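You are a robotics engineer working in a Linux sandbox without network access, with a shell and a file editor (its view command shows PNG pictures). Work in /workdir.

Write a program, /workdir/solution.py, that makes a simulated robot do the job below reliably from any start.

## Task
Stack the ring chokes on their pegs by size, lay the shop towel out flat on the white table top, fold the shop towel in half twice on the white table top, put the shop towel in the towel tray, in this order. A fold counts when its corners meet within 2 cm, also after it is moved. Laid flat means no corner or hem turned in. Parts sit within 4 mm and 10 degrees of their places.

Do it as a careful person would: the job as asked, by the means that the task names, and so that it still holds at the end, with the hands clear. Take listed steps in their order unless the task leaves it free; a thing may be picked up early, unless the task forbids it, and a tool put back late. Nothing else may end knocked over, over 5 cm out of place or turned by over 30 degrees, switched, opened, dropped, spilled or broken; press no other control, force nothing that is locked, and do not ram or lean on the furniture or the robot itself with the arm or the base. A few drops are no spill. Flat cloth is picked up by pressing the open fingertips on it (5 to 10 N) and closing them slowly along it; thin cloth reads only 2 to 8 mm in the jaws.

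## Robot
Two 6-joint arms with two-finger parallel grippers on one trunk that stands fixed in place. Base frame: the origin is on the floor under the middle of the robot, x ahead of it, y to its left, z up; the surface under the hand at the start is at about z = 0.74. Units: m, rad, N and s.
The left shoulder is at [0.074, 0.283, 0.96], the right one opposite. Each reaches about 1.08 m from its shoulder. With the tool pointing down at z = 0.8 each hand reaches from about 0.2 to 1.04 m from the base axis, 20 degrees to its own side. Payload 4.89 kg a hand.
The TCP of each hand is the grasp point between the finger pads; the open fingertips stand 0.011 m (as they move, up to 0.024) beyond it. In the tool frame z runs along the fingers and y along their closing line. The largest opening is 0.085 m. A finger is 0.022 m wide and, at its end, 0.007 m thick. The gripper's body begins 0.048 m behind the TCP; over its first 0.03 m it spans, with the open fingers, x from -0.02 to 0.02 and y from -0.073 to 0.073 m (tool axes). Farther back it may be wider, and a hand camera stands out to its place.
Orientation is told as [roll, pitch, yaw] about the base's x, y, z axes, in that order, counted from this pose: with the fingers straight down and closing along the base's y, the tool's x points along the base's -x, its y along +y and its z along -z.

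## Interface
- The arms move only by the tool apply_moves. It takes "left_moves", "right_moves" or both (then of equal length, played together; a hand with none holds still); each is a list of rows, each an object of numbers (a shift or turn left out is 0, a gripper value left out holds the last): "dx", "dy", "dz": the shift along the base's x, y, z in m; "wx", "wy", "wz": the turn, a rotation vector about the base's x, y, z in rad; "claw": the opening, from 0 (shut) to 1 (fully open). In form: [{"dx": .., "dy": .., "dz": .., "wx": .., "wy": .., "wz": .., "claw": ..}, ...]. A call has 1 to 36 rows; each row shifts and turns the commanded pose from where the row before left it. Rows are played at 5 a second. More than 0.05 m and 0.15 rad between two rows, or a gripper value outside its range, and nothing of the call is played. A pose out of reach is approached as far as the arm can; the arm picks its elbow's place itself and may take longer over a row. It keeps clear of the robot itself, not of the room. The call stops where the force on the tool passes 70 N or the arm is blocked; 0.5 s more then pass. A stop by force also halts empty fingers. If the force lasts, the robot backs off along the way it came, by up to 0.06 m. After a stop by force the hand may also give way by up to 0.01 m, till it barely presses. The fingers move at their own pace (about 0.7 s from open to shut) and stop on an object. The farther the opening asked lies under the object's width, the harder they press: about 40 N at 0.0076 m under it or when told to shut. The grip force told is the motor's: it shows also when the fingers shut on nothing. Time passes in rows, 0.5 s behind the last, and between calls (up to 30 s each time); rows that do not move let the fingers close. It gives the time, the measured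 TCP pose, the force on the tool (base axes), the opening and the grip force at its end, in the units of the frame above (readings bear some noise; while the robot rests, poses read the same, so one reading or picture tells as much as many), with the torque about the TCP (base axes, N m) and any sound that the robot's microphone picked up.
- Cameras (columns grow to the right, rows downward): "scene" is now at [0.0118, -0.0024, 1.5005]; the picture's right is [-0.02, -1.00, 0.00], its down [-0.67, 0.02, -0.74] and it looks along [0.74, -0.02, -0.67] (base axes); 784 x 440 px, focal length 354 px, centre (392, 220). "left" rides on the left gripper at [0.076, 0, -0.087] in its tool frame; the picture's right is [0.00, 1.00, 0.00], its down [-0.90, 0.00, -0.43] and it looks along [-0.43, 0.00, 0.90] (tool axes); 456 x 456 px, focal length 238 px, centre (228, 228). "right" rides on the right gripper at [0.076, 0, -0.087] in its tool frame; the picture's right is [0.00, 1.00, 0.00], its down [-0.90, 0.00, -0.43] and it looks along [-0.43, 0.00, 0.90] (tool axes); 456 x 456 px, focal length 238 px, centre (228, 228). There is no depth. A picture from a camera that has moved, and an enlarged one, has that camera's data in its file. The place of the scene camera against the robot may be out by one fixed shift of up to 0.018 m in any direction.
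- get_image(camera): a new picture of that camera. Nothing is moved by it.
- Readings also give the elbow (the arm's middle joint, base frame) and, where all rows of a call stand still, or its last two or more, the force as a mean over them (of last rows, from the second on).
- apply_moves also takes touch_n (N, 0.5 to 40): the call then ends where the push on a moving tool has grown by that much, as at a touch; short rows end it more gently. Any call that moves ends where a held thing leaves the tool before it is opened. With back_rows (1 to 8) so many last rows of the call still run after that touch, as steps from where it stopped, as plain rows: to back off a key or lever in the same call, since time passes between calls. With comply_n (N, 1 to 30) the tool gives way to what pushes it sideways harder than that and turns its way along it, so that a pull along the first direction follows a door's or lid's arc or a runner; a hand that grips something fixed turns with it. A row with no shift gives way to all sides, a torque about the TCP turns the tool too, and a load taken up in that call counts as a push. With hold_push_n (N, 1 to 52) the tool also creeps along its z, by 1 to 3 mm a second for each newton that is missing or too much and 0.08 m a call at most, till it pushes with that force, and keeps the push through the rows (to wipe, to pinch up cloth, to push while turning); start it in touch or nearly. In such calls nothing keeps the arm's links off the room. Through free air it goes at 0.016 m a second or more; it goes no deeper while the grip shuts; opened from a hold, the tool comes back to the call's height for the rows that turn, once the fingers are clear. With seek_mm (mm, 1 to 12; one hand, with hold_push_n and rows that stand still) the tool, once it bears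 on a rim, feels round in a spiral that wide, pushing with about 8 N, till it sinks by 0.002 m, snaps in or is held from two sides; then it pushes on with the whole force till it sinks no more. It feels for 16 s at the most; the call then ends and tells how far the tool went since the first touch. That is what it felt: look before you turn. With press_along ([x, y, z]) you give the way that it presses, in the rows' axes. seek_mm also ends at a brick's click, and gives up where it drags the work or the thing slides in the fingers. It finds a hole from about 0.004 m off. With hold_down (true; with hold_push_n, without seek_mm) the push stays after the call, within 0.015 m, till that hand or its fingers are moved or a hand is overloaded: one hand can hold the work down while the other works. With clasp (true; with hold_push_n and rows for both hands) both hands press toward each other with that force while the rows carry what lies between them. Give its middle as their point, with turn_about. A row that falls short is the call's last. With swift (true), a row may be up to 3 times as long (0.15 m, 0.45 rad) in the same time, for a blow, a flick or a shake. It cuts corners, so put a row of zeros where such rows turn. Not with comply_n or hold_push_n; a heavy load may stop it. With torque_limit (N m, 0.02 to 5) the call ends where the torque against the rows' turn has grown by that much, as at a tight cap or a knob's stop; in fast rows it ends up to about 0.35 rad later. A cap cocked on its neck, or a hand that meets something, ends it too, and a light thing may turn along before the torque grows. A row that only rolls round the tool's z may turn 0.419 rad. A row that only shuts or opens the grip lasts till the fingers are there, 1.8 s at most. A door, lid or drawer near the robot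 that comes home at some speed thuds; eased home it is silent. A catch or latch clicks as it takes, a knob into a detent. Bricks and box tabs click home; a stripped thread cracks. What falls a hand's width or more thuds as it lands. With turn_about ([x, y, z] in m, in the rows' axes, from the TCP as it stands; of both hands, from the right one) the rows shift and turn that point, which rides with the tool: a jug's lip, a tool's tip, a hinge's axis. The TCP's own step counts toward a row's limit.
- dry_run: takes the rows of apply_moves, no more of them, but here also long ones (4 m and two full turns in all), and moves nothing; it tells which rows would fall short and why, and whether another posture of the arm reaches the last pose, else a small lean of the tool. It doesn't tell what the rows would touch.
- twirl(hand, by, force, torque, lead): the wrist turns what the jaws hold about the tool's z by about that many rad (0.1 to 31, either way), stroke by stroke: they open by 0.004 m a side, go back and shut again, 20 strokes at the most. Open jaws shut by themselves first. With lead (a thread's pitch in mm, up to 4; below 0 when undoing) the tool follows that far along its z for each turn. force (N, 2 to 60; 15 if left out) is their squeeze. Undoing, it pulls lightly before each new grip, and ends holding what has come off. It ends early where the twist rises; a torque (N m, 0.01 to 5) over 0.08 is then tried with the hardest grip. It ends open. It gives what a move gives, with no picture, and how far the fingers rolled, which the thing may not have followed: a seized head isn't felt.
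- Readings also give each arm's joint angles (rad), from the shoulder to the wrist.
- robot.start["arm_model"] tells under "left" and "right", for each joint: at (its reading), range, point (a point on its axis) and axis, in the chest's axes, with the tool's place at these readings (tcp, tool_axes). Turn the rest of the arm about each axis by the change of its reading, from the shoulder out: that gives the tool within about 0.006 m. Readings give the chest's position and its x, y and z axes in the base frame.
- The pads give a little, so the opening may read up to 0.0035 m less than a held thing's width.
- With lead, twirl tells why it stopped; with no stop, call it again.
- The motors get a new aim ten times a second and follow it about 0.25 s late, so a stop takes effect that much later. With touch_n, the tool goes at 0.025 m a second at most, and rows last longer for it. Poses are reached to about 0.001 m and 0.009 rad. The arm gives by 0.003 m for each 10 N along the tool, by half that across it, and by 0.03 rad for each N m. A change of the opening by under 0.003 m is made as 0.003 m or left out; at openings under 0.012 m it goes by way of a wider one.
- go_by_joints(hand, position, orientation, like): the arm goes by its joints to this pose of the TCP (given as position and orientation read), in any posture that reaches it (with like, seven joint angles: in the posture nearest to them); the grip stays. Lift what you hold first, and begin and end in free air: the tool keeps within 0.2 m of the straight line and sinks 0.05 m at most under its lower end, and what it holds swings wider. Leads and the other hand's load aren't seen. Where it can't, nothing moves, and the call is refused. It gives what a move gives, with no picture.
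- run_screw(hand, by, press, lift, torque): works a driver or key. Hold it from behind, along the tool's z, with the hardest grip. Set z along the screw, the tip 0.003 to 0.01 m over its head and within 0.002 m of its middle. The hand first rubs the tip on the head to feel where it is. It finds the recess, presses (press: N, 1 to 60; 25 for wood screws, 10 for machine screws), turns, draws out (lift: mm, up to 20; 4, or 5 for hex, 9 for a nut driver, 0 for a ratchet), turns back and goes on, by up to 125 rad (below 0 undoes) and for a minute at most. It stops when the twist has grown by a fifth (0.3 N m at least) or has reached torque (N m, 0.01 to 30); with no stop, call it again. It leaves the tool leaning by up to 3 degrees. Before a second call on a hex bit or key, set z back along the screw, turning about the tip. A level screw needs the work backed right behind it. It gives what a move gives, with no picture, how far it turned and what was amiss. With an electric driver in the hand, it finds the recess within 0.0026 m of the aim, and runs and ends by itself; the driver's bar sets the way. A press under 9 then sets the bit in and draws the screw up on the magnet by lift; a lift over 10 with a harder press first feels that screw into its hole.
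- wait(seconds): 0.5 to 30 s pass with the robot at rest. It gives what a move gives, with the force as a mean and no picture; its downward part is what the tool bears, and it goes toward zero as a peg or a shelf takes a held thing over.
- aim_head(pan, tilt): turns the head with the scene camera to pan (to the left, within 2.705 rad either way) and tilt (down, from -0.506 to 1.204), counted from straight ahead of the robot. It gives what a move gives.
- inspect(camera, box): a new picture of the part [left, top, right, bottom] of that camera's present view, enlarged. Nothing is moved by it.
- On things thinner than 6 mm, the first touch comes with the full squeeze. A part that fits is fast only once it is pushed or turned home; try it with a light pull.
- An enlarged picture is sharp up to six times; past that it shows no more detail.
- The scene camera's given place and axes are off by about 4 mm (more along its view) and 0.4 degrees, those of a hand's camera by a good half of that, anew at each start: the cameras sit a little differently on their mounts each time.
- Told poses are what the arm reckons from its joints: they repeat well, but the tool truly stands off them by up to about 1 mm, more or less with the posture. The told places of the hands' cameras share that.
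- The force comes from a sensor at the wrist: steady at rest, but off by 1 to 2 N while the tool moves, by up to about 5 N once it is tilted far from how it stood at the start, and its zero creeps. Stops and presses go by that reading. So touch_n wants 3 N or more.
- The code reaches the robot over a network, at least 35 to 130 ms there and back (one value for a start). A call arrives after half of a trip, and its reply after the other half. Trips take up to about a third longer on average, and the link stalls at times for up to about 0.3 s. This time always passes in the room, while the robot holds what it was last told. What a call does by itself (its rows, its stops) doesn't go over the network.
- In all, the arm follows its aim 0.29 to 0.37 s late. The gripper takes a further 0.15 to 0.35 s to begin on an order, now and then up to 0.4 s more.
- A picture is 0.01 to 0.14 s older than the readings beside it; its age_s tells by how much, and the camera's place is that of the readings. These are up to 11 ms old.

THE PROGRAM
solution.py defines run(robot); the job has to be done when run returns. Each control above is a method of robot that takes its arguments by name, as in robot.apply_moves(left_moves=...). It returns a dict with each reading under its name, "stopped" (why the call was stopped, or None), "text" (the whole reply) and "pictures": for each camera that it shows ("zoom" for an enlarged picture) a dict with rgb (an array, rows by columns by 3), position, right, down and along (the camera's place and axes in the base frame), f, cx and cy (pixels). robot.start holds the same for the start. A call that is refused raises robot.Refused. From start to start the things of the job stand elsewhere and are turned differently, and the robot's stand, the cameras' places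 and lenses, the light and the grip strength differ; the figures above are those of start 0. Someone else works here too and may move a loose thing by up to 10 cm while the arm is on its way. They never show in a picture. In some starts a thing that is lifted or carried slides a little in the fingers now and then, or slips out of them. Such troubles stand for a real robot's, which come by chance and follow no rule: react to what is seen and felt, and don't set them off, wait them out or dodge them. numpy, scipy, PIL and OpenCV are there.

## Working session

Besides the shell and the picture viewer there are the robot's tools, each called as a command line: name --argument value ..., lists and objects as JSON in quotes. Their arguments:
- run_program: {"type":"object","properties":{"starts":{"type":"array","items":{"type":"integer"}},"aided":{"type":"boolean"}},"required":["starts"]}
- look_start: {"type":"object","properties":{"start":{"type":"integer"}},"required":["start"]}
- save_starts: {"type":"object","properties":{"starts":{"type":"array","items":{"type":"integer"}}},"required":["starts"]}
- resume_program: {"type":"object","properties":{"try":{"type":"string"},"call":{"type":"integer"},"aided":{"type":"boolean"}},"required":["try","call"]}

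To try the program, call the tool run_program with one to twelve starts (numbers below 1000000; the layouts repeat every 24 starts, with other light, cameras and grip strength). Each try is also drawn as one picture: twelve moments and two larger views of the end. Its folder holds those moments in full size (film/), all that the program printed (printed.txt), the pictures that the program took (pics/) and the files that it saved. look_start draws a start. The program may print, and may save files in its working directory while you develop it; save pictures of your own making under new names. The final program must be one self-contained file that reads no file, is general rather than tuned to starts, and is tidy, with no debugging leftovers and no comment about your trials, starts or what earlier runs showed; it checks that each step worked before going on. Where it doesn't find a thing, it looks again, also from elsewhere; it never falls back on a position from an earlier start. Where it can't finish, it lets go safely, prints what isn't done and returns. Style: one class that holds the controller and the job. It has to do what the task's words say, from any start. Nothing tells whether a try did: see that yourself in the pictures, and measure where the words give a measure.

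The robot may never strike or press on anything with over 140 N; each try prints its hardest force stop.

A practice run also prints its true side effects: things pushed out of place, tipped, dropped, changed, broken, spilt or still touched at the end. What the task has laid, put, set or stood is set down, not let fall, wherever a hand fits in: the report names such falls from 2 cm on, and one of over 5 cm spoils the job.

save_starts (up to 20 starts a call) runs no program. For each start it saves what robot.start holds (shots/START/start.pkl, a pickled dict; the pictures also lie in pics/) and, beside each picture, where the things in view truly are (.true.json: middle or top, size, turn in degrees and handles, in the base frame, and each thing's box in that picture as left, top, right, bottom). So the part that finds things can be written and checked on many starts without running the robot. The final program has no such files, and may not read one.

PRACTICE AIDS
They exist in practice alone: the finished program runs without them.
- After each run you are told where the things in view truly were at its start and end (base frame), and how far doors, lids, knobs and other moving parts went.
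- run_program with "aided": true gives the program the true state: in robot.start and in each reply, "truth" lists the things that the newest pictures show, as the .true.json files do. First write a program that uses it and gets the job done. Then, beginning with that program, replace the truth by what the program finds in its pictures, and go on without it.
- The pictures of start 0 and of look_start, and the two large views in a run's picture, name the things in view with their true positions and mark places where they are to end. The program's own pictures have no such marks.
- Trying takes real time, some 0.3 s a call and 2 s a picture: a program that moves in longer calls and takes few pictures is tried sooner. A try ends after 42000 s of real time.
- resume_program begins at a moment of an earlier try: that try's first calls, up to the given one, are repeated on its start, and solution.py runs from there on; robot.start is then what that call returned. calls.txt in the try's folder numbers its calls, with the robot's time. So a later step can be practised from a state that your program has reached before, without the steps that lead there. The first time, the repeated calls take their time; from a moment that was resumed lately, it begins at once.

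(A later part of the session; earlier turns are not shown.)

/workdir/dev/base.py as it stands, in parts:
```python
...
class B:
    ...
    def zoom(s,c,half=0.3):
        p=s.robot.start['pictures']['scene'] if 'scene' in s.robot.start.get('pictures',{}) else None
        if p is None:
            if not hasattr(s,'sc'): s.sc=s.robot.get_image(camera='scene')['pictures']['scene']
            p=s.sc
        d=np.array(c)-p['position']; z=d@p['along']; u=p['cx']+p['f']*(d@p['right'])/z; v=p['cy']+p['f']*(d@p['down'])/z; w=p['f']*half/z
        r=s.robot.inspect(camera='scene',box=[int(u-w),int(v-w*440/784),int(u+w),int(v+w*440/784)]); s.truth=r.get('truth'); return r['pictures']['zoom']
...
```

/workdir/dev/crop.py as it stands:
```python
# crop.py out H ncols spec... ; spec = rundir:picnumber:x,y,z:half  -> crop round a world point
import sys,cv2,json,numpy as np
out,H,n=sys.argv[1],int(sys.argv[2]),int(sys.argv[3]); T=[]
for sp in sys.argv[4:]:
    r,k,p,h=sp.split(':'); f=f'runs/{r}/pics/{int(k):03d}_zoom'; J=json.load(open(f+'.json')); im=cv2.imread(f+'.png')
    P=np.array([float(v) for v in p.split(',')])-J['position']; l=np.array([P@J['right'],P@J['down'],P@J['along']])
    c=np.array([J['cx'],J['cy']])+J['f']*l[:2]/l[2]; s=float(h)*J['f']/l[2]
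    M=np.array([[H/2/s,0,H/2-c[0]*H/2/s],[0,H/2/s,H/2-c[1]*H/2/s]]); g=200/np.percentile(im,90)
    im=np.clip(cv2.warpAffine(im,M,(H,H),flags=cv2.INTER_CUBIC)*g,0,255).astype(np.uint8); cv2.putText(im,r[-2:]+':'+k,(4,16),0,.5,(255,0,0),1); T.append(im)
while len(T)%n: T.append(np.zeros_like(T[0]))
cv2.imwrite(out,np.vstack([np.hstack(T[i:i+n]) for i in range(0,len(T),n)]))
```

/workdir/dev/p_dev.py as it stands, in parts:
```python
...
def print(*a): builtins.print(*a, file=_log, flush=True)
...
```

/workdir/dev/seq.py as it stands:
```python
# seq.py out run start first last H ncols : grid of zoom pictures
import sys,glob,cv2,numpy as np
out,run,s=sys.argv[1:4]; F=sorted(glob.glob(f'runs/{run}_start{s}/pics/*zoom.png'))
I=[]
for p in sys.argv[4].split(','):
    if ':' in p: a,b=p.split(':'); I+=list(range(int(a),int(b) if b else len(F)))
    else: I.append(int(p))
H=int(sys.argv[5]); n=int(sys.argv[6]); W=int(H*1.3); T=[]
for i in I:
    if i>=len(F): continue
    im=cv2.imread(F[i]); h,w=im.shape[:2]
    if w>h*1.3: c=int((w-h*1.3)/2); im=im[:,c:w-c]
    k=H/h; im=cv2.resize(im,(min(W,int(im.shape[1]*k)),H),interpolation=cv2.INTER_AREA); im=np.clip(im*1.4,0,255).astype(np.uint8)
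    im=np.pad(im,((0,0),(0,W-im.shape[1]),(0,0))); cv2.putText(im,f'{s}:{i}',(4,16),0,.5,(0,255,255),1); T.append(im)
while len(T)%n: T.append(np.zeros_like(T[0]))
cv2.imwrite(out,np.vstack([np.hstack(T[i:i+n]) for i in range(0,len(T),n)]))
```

View /workdir/dev/v.png

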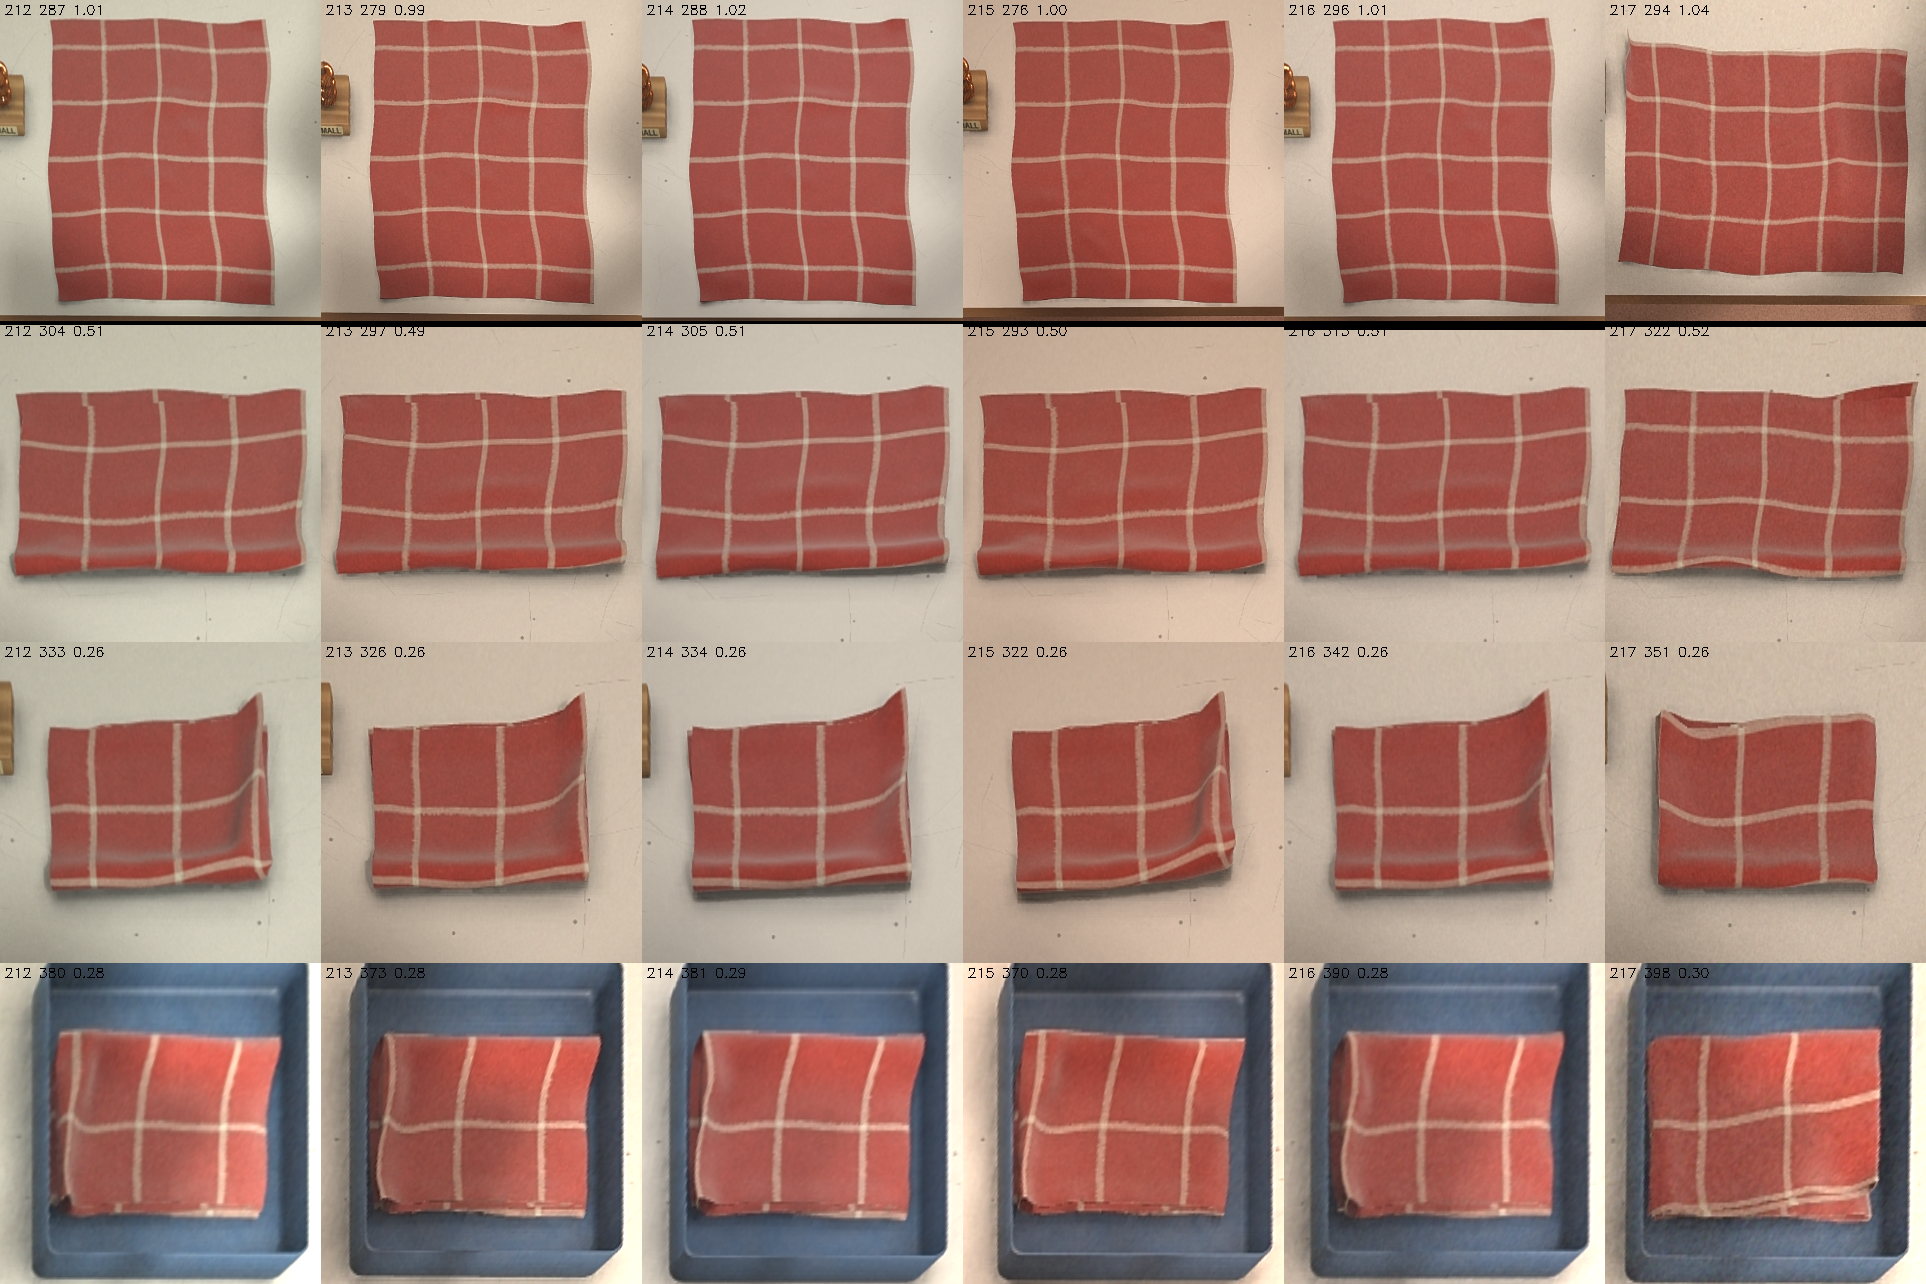

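View /workdir/dev/v2.png

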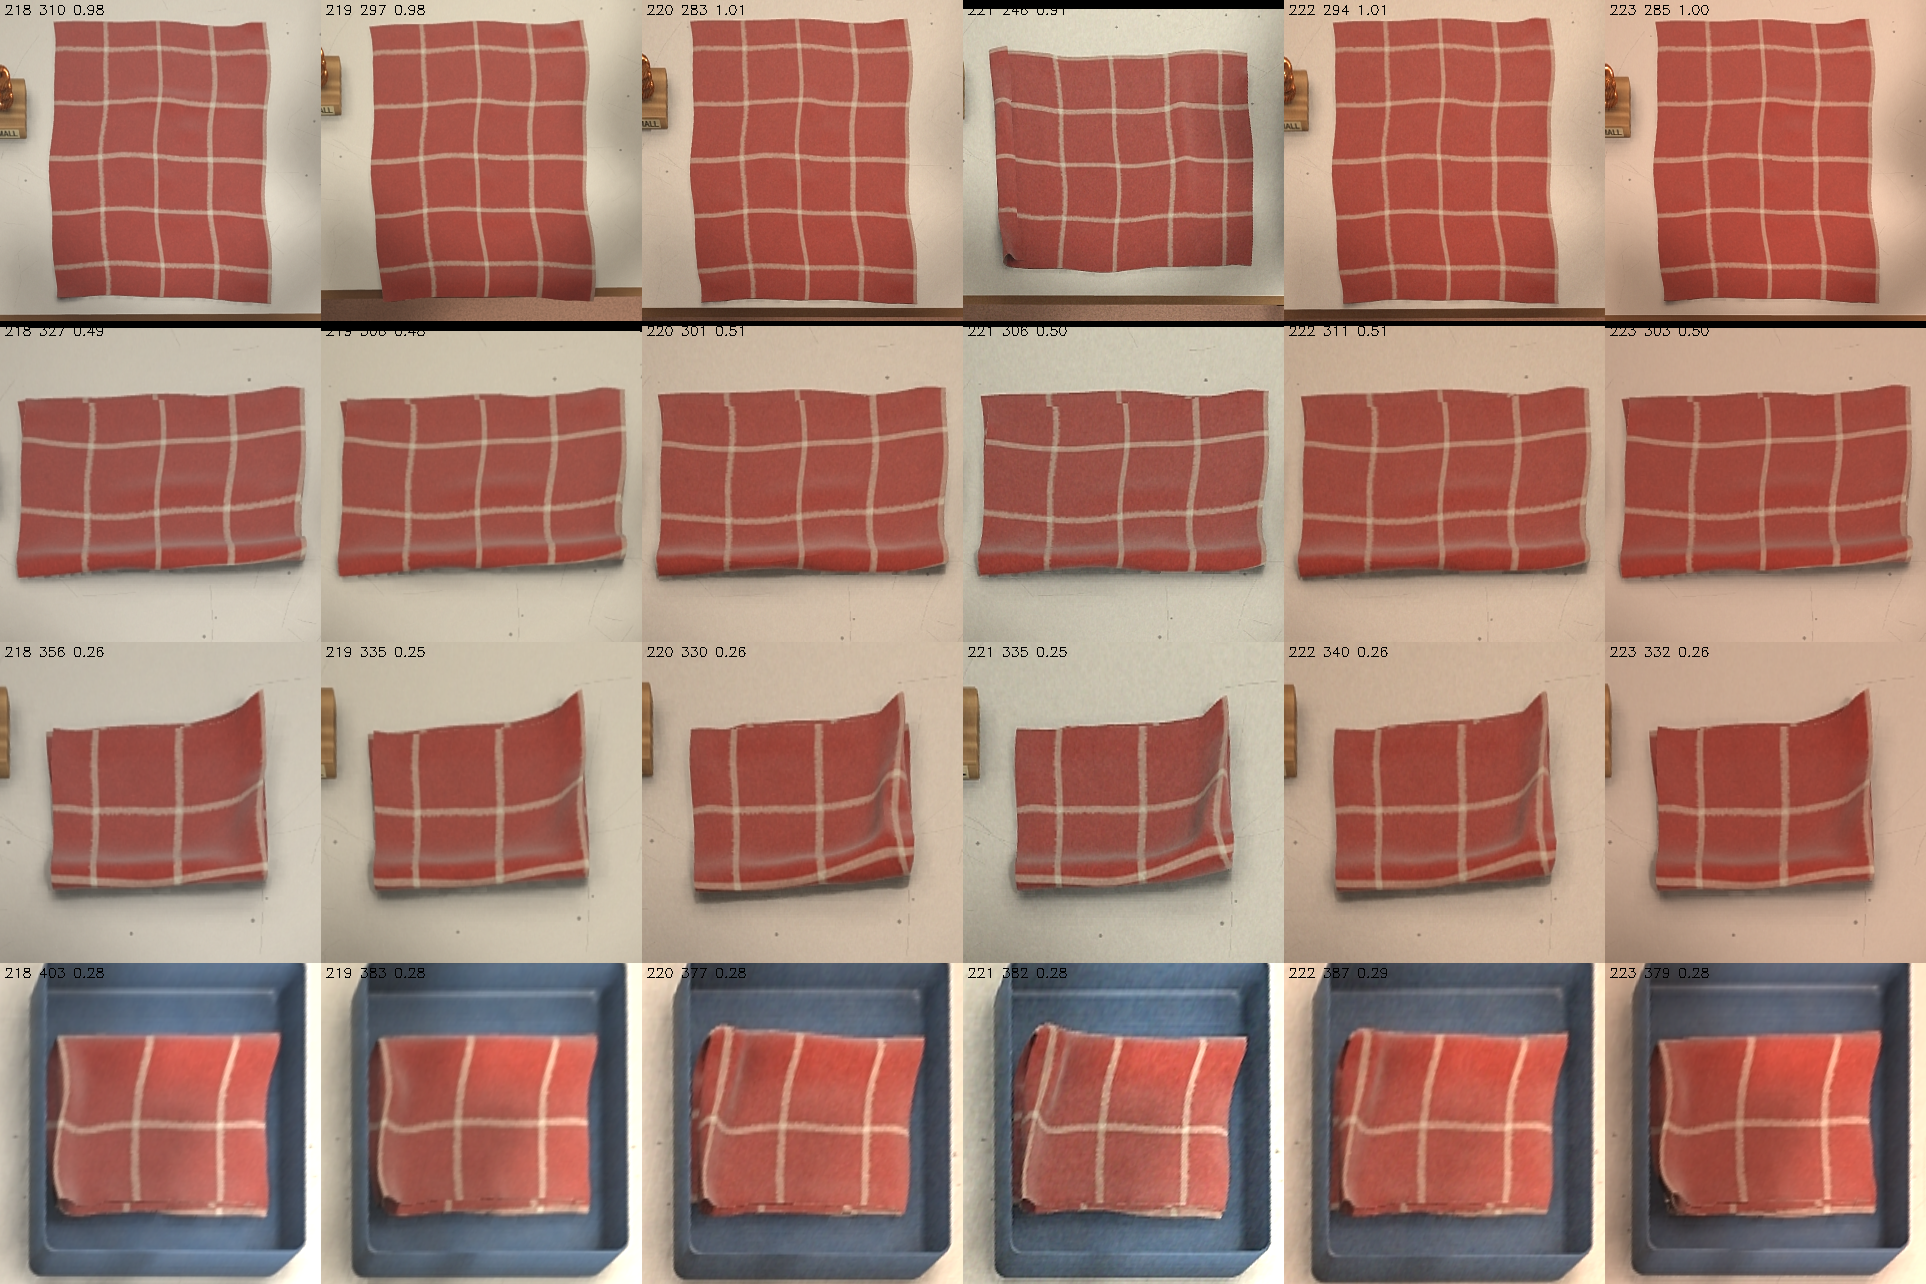

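```bash
cd /workdir; ls runs/032_start217/pics | grep zoom.png | tail -30 | tr '\n' ' '; echo; python3 dev/seq.py dev/v.png 032 217 -28,-27,-26,-25,-24,-23,-22,-21,-20,-19,-18,-17,-16,-15,-14,-13,-9,-8,-5,-1 370 4
python3 - <<'EOF'
import glob,json,cv2,numpy as np,subprocess
specs=[]
for r,k in (('031_start205',311),('032_start219',306),('032_start221',306)):
    K=[int(f.split('/')[-1][:3]) for f in sorted(glob.glob(f'/workdir/runs/{r}/pics/*zoom.png'))]
    specs+=[f'{r}:{j}:0.82,-0.08,0.74:0.26' for j in [j for j in K if j<k][-4:]]
subprocess.run(['python3','dev/crop.py','dev/v2.png','420','4']+specs)
EOF
```

```text
261_zoom.png 269_zoom.png 277_zoom.png 294_zoom.png 302_zoom.png 303_zoom.png 304_zoom.png 312_zoom.png 322_zoom.png 323_zoom.png 330_zoom.png 331_zoom.png 332_zoom.png 333_zoom.png 341_zoom.png 351_zoom.png 352_zoom.png 353_zoom.png 354_zoom.png 362_zoom.png 367_zoom.png 368_zoom.png 375_zoom.png 388_zoom.png 389_zoom.png 390_zoom.png 391_zoom.png 392_zoom.png 393_zoom.png 398_zoom.png 
```

View /workdir/dev/v.png

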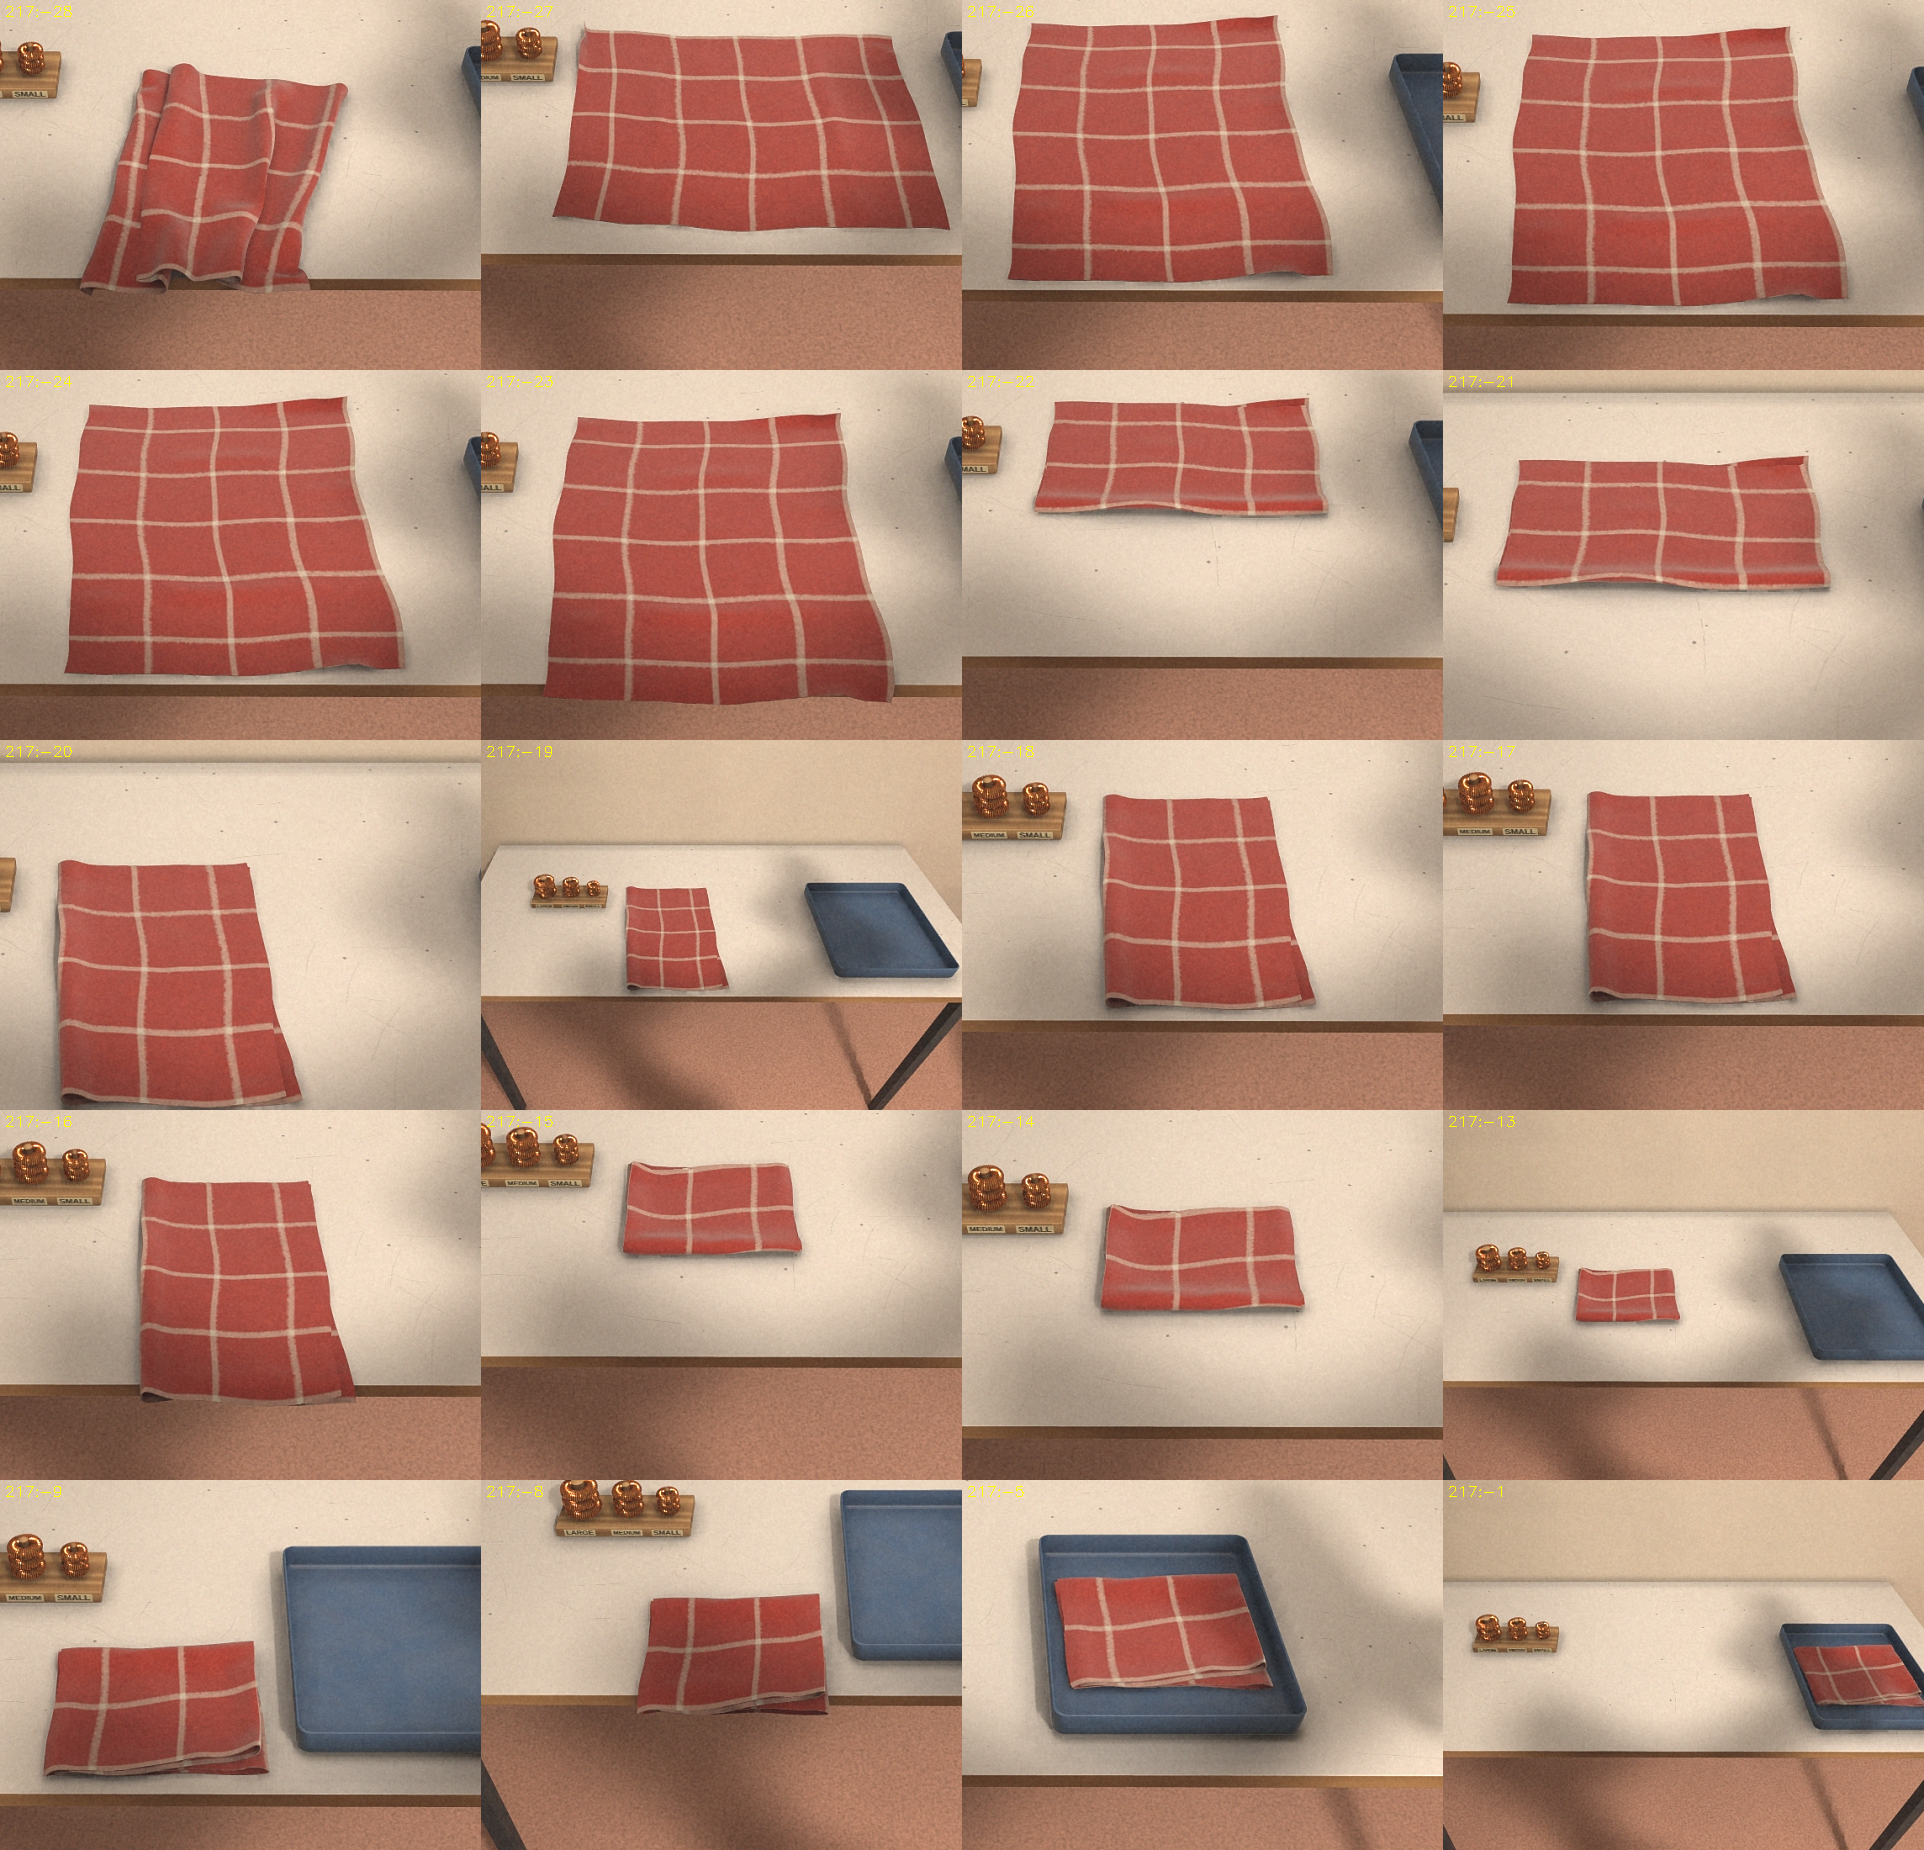

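View /workdir/dev/v2.png

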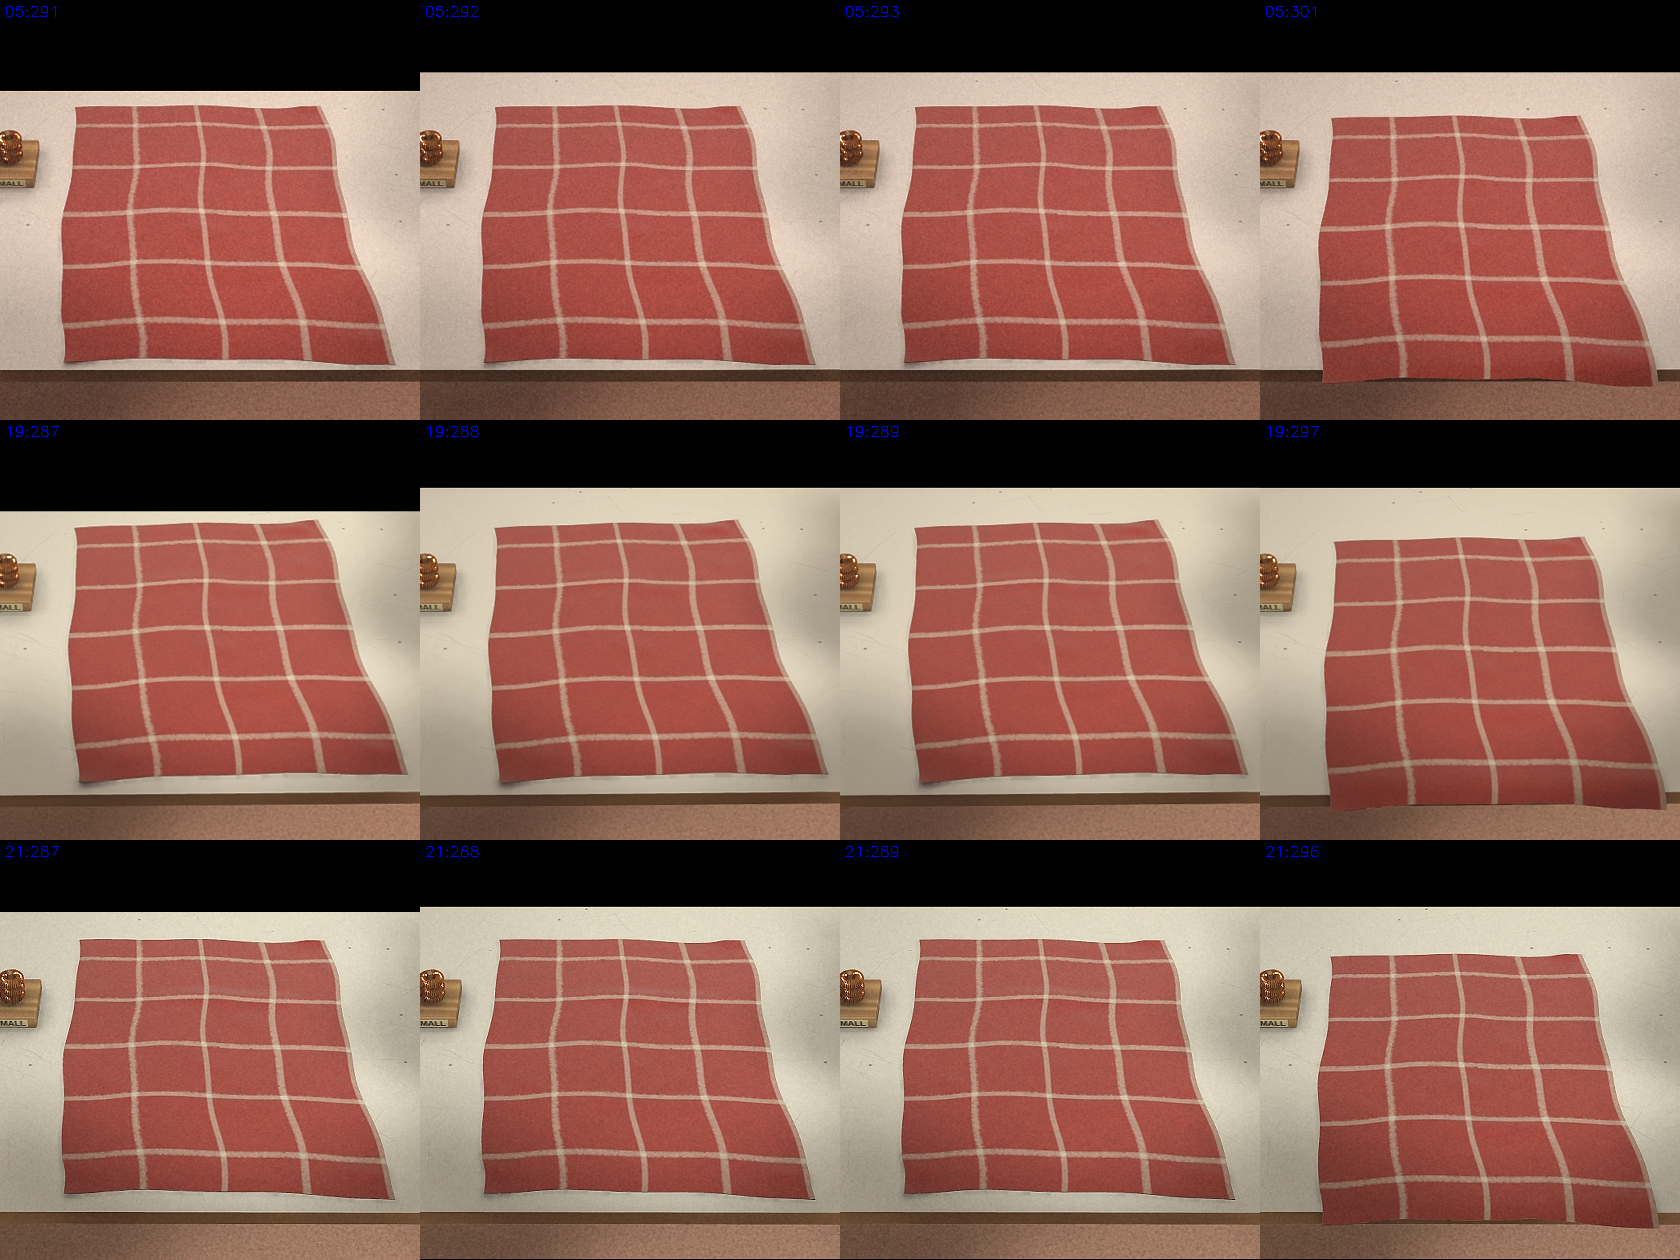

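```bash
cd /workdir; python3 dev/crop.py dev/v.png 450 4 032_start217:352:0.92,0.075,0.75:0.05 032_start217:368:0.62,-0.04,0.75:0.05 032_start217:391:0.71,-0.32,0.75:0.05 032_start217:393:0.71,-0.32,0.75:0.05 032_start217:398:0.71,-0.645,0.75:0.05 031_start204:366:0.93,0.08,0.75:0.05 031_start204:382:0.62,-0.04,0.75:0.05 031_start204:405:0.71,-0.32,0.75:0.05; ls -la runs/032_start217/film; python3 -c "
import cv2
im=cv2.imread('runs/032_start217/film.png'); print(im.shape); cv2.imwrite('dev/v2.png',cv2.resize(im[600:1000,640:1280],None,fx=2,fy=2,interpolation=cv2.INTER_CUBIC))"
```

```text
total 1992
drwxr-xr-x 2 agent agent   4096 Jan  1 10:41 .
drwxr-xr-x 4 agent agent   4096 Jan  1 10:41 ..
-rw-r--r-- 1 agent agent 209772 Jan  1  1970 00_0s.png
-rw-r--r-- 1 agent agent 164357 Jan  1  1970 01_35s.png
-rw-r--r-- 1 agent agent 158677 Jan  1  1970 02_57s.png
-rw-r--r-- 1 agent agent 157669 Jan  1  1970 03_99s.png
-rw-r--r-- 1 agent agent 158365 Jan  1  1970 04_125s.png
-rw-r--r-- 1 agent agent 162926 Jan  1  1970 05_177s.png
-rw-r--r-- 1 agent agent 154915 Jan  1  1970 06_220s.png
-rw-r--r-- 1 agent agent 164379 Jan  1  1970 07_308s.png
-rw-r--r-- 1 agent agent 160352 Jan  1  1970 08_400s.png
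-rw-r--r-- 1 agent agent 159191 Jan  1  1970 09_553s.png
-rw-r--r-- 1 agent agent 167286 Jan  1  1970 10_650s.png
-rw-r--r-- 1 agent agent 191081 Jan  1  1970 11_731s.png
(1000, 1280, 3)
```

View /workdir/dev/v.png

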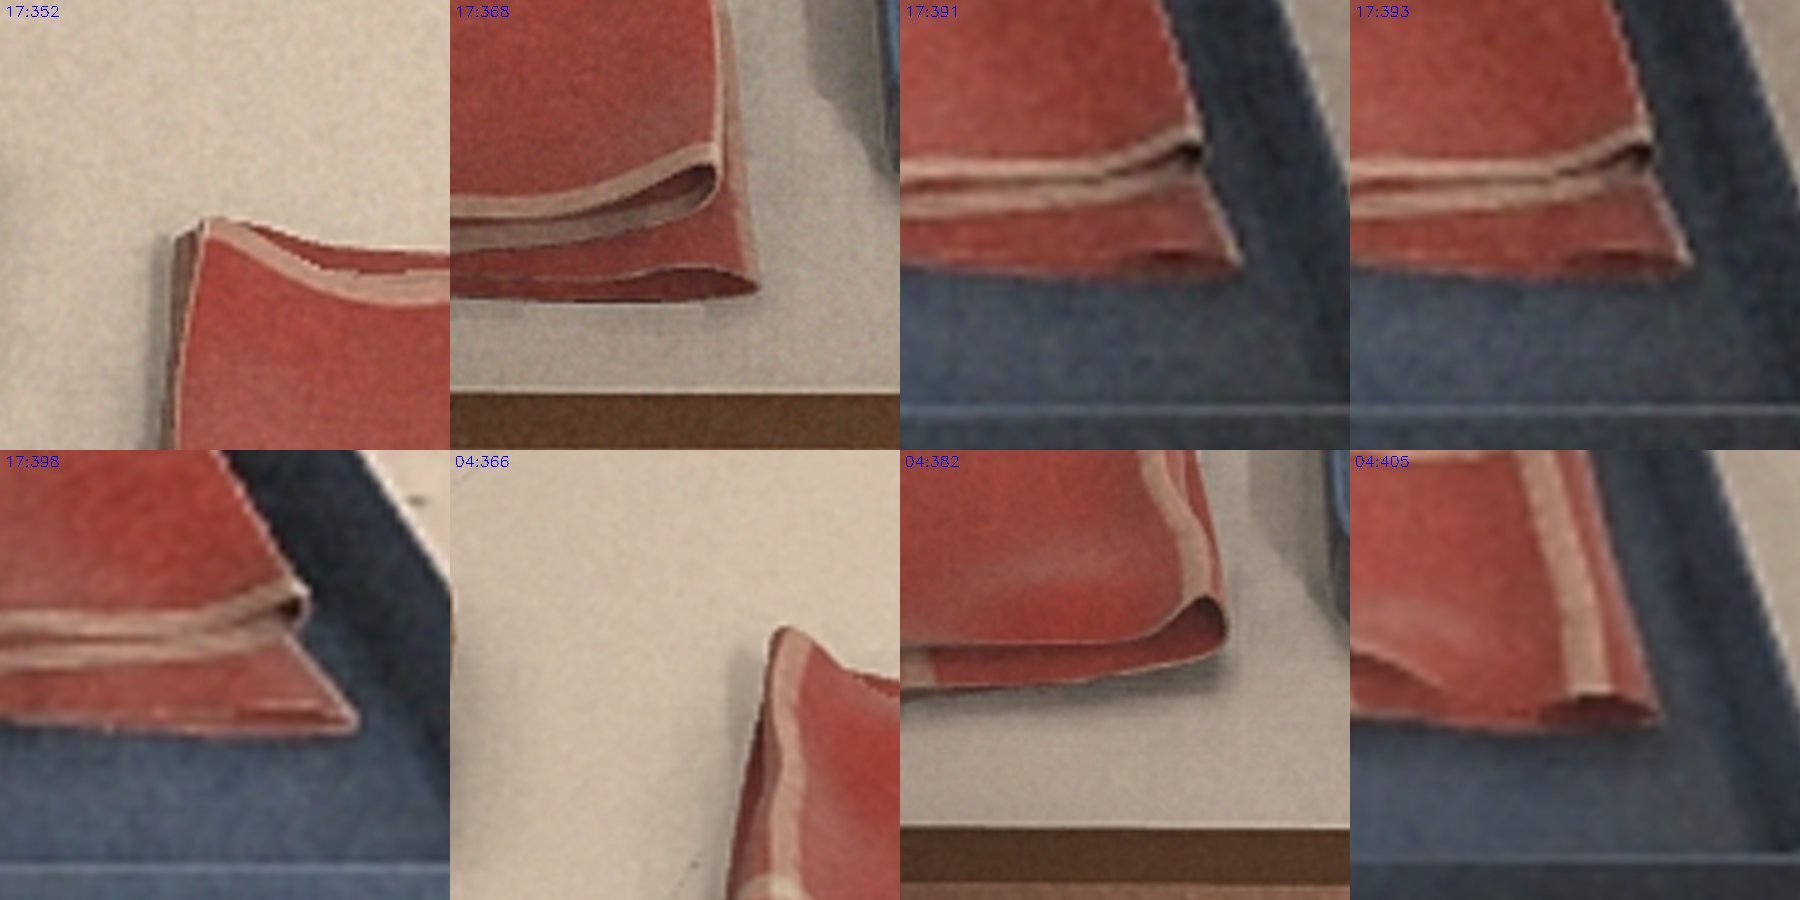

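View /workdir/dev/v2.png

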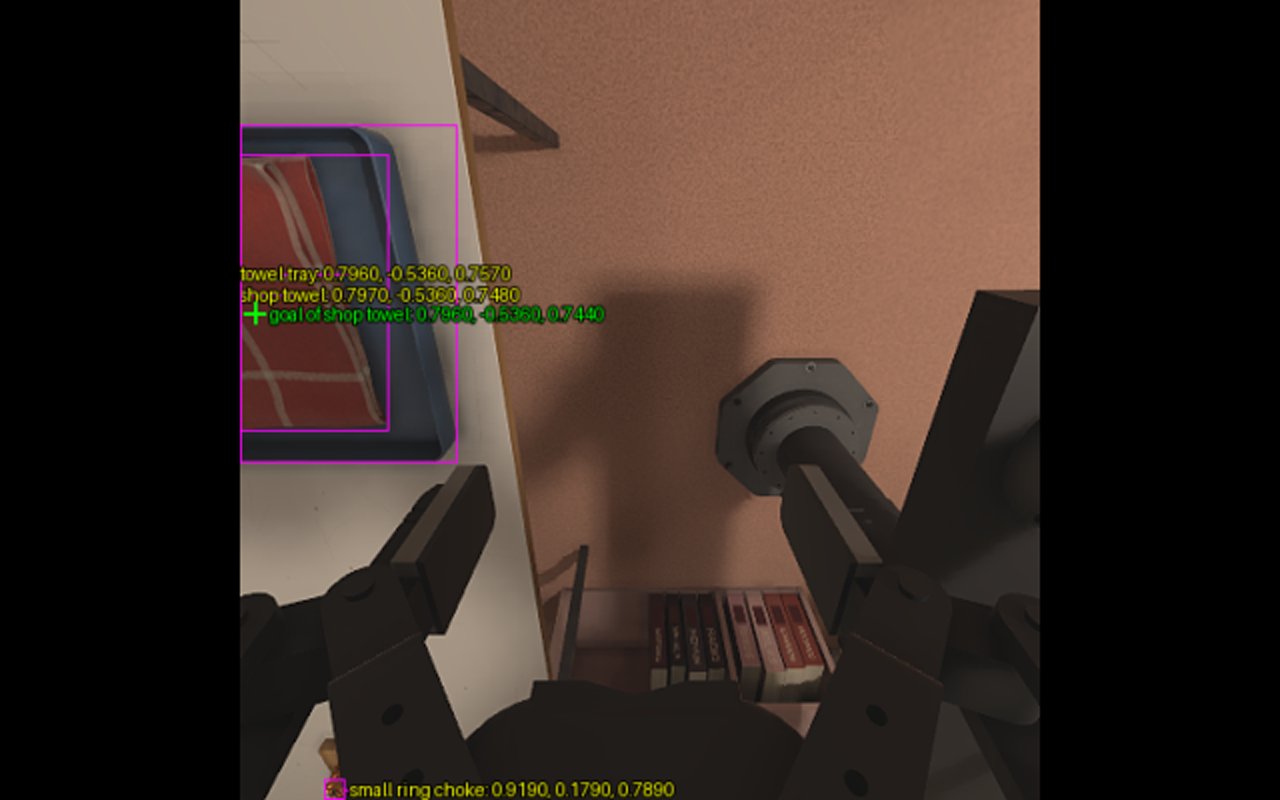

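```bash
cd /workdir; python3 - <<'EOF'
import glob,json,cv2,numpy as np
T=[]
for s in (100,110,117):
    F=sorted(glob.glob(f'runs/030_start{s}/pics/*zoom.json')); J=[json.load(open(f)) for f in F]
    H=[i for i,j in enumerate(J) if j['position'][2]<1.4][-4:]
    row=[]
    for i in H:
        im=cv2.imread(F[i][:-4]+'png'); im=cv2.resize(im,(480,480),interpolation=cv2.INTER_AREA); im=np.clip(im*200/np.percentile(im,90),0,255).astype(np.uint8)
        cv2.putText(im,f'{s}:{F[i][-13:-10]}',(4,16),0,.5,(255,0,0),1); row.append(im); print(s,F[i][-13:-10],J[i]['position'],J[i]['along'])
    T.append(np.hstack(row))
cv2.imwrite('dev/v.png',np.vstack(T))
EOF
```

```text
100 346 [0.8932, 0.16, 0.8769] [-0.0037, -0.4324, -0.9017]
100 347 [0.9129, -0.1774, 0.8779] [-0.0005, 0.4293, -0.9032]
100 388 [0.6643, -0.0403, 0.8498] [0.6124, -0.4287, -0.6642]
100 389 [0.666, -0.3826, 0.8484] [0.6108, 0.4342, -0.6622]
110 340 [0.8976, 0.1571, 0.8769] [-0.0041, -0.4276, -0.9039]
110 341 [0.9098, -0.1831, 0.8762] [0.0014, 0.4302, -0.9028]
110 383 [0.6646, -0.041, 0.8479] [0.6098, -0.4357, -0.6621]
110 384 [0.6615, -0.3846, 0.8486] [0.6145, 0.432, -0.6602]
117 347 [0.8968, 0.1559, 0.8759] [-0.003, -0.4322, -0.9018]
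117 348 [0.92, -0.1853, 0.876] [0.0049, 0.4304, -0.9026]
117 390 [0.6681, -0.0392, 0.8474] [0.613, -0.4385, -0.6573]
117 391 [0.6672, -0.3857, 0.8485] [0.6137, 0.4277, -0.6637]
```

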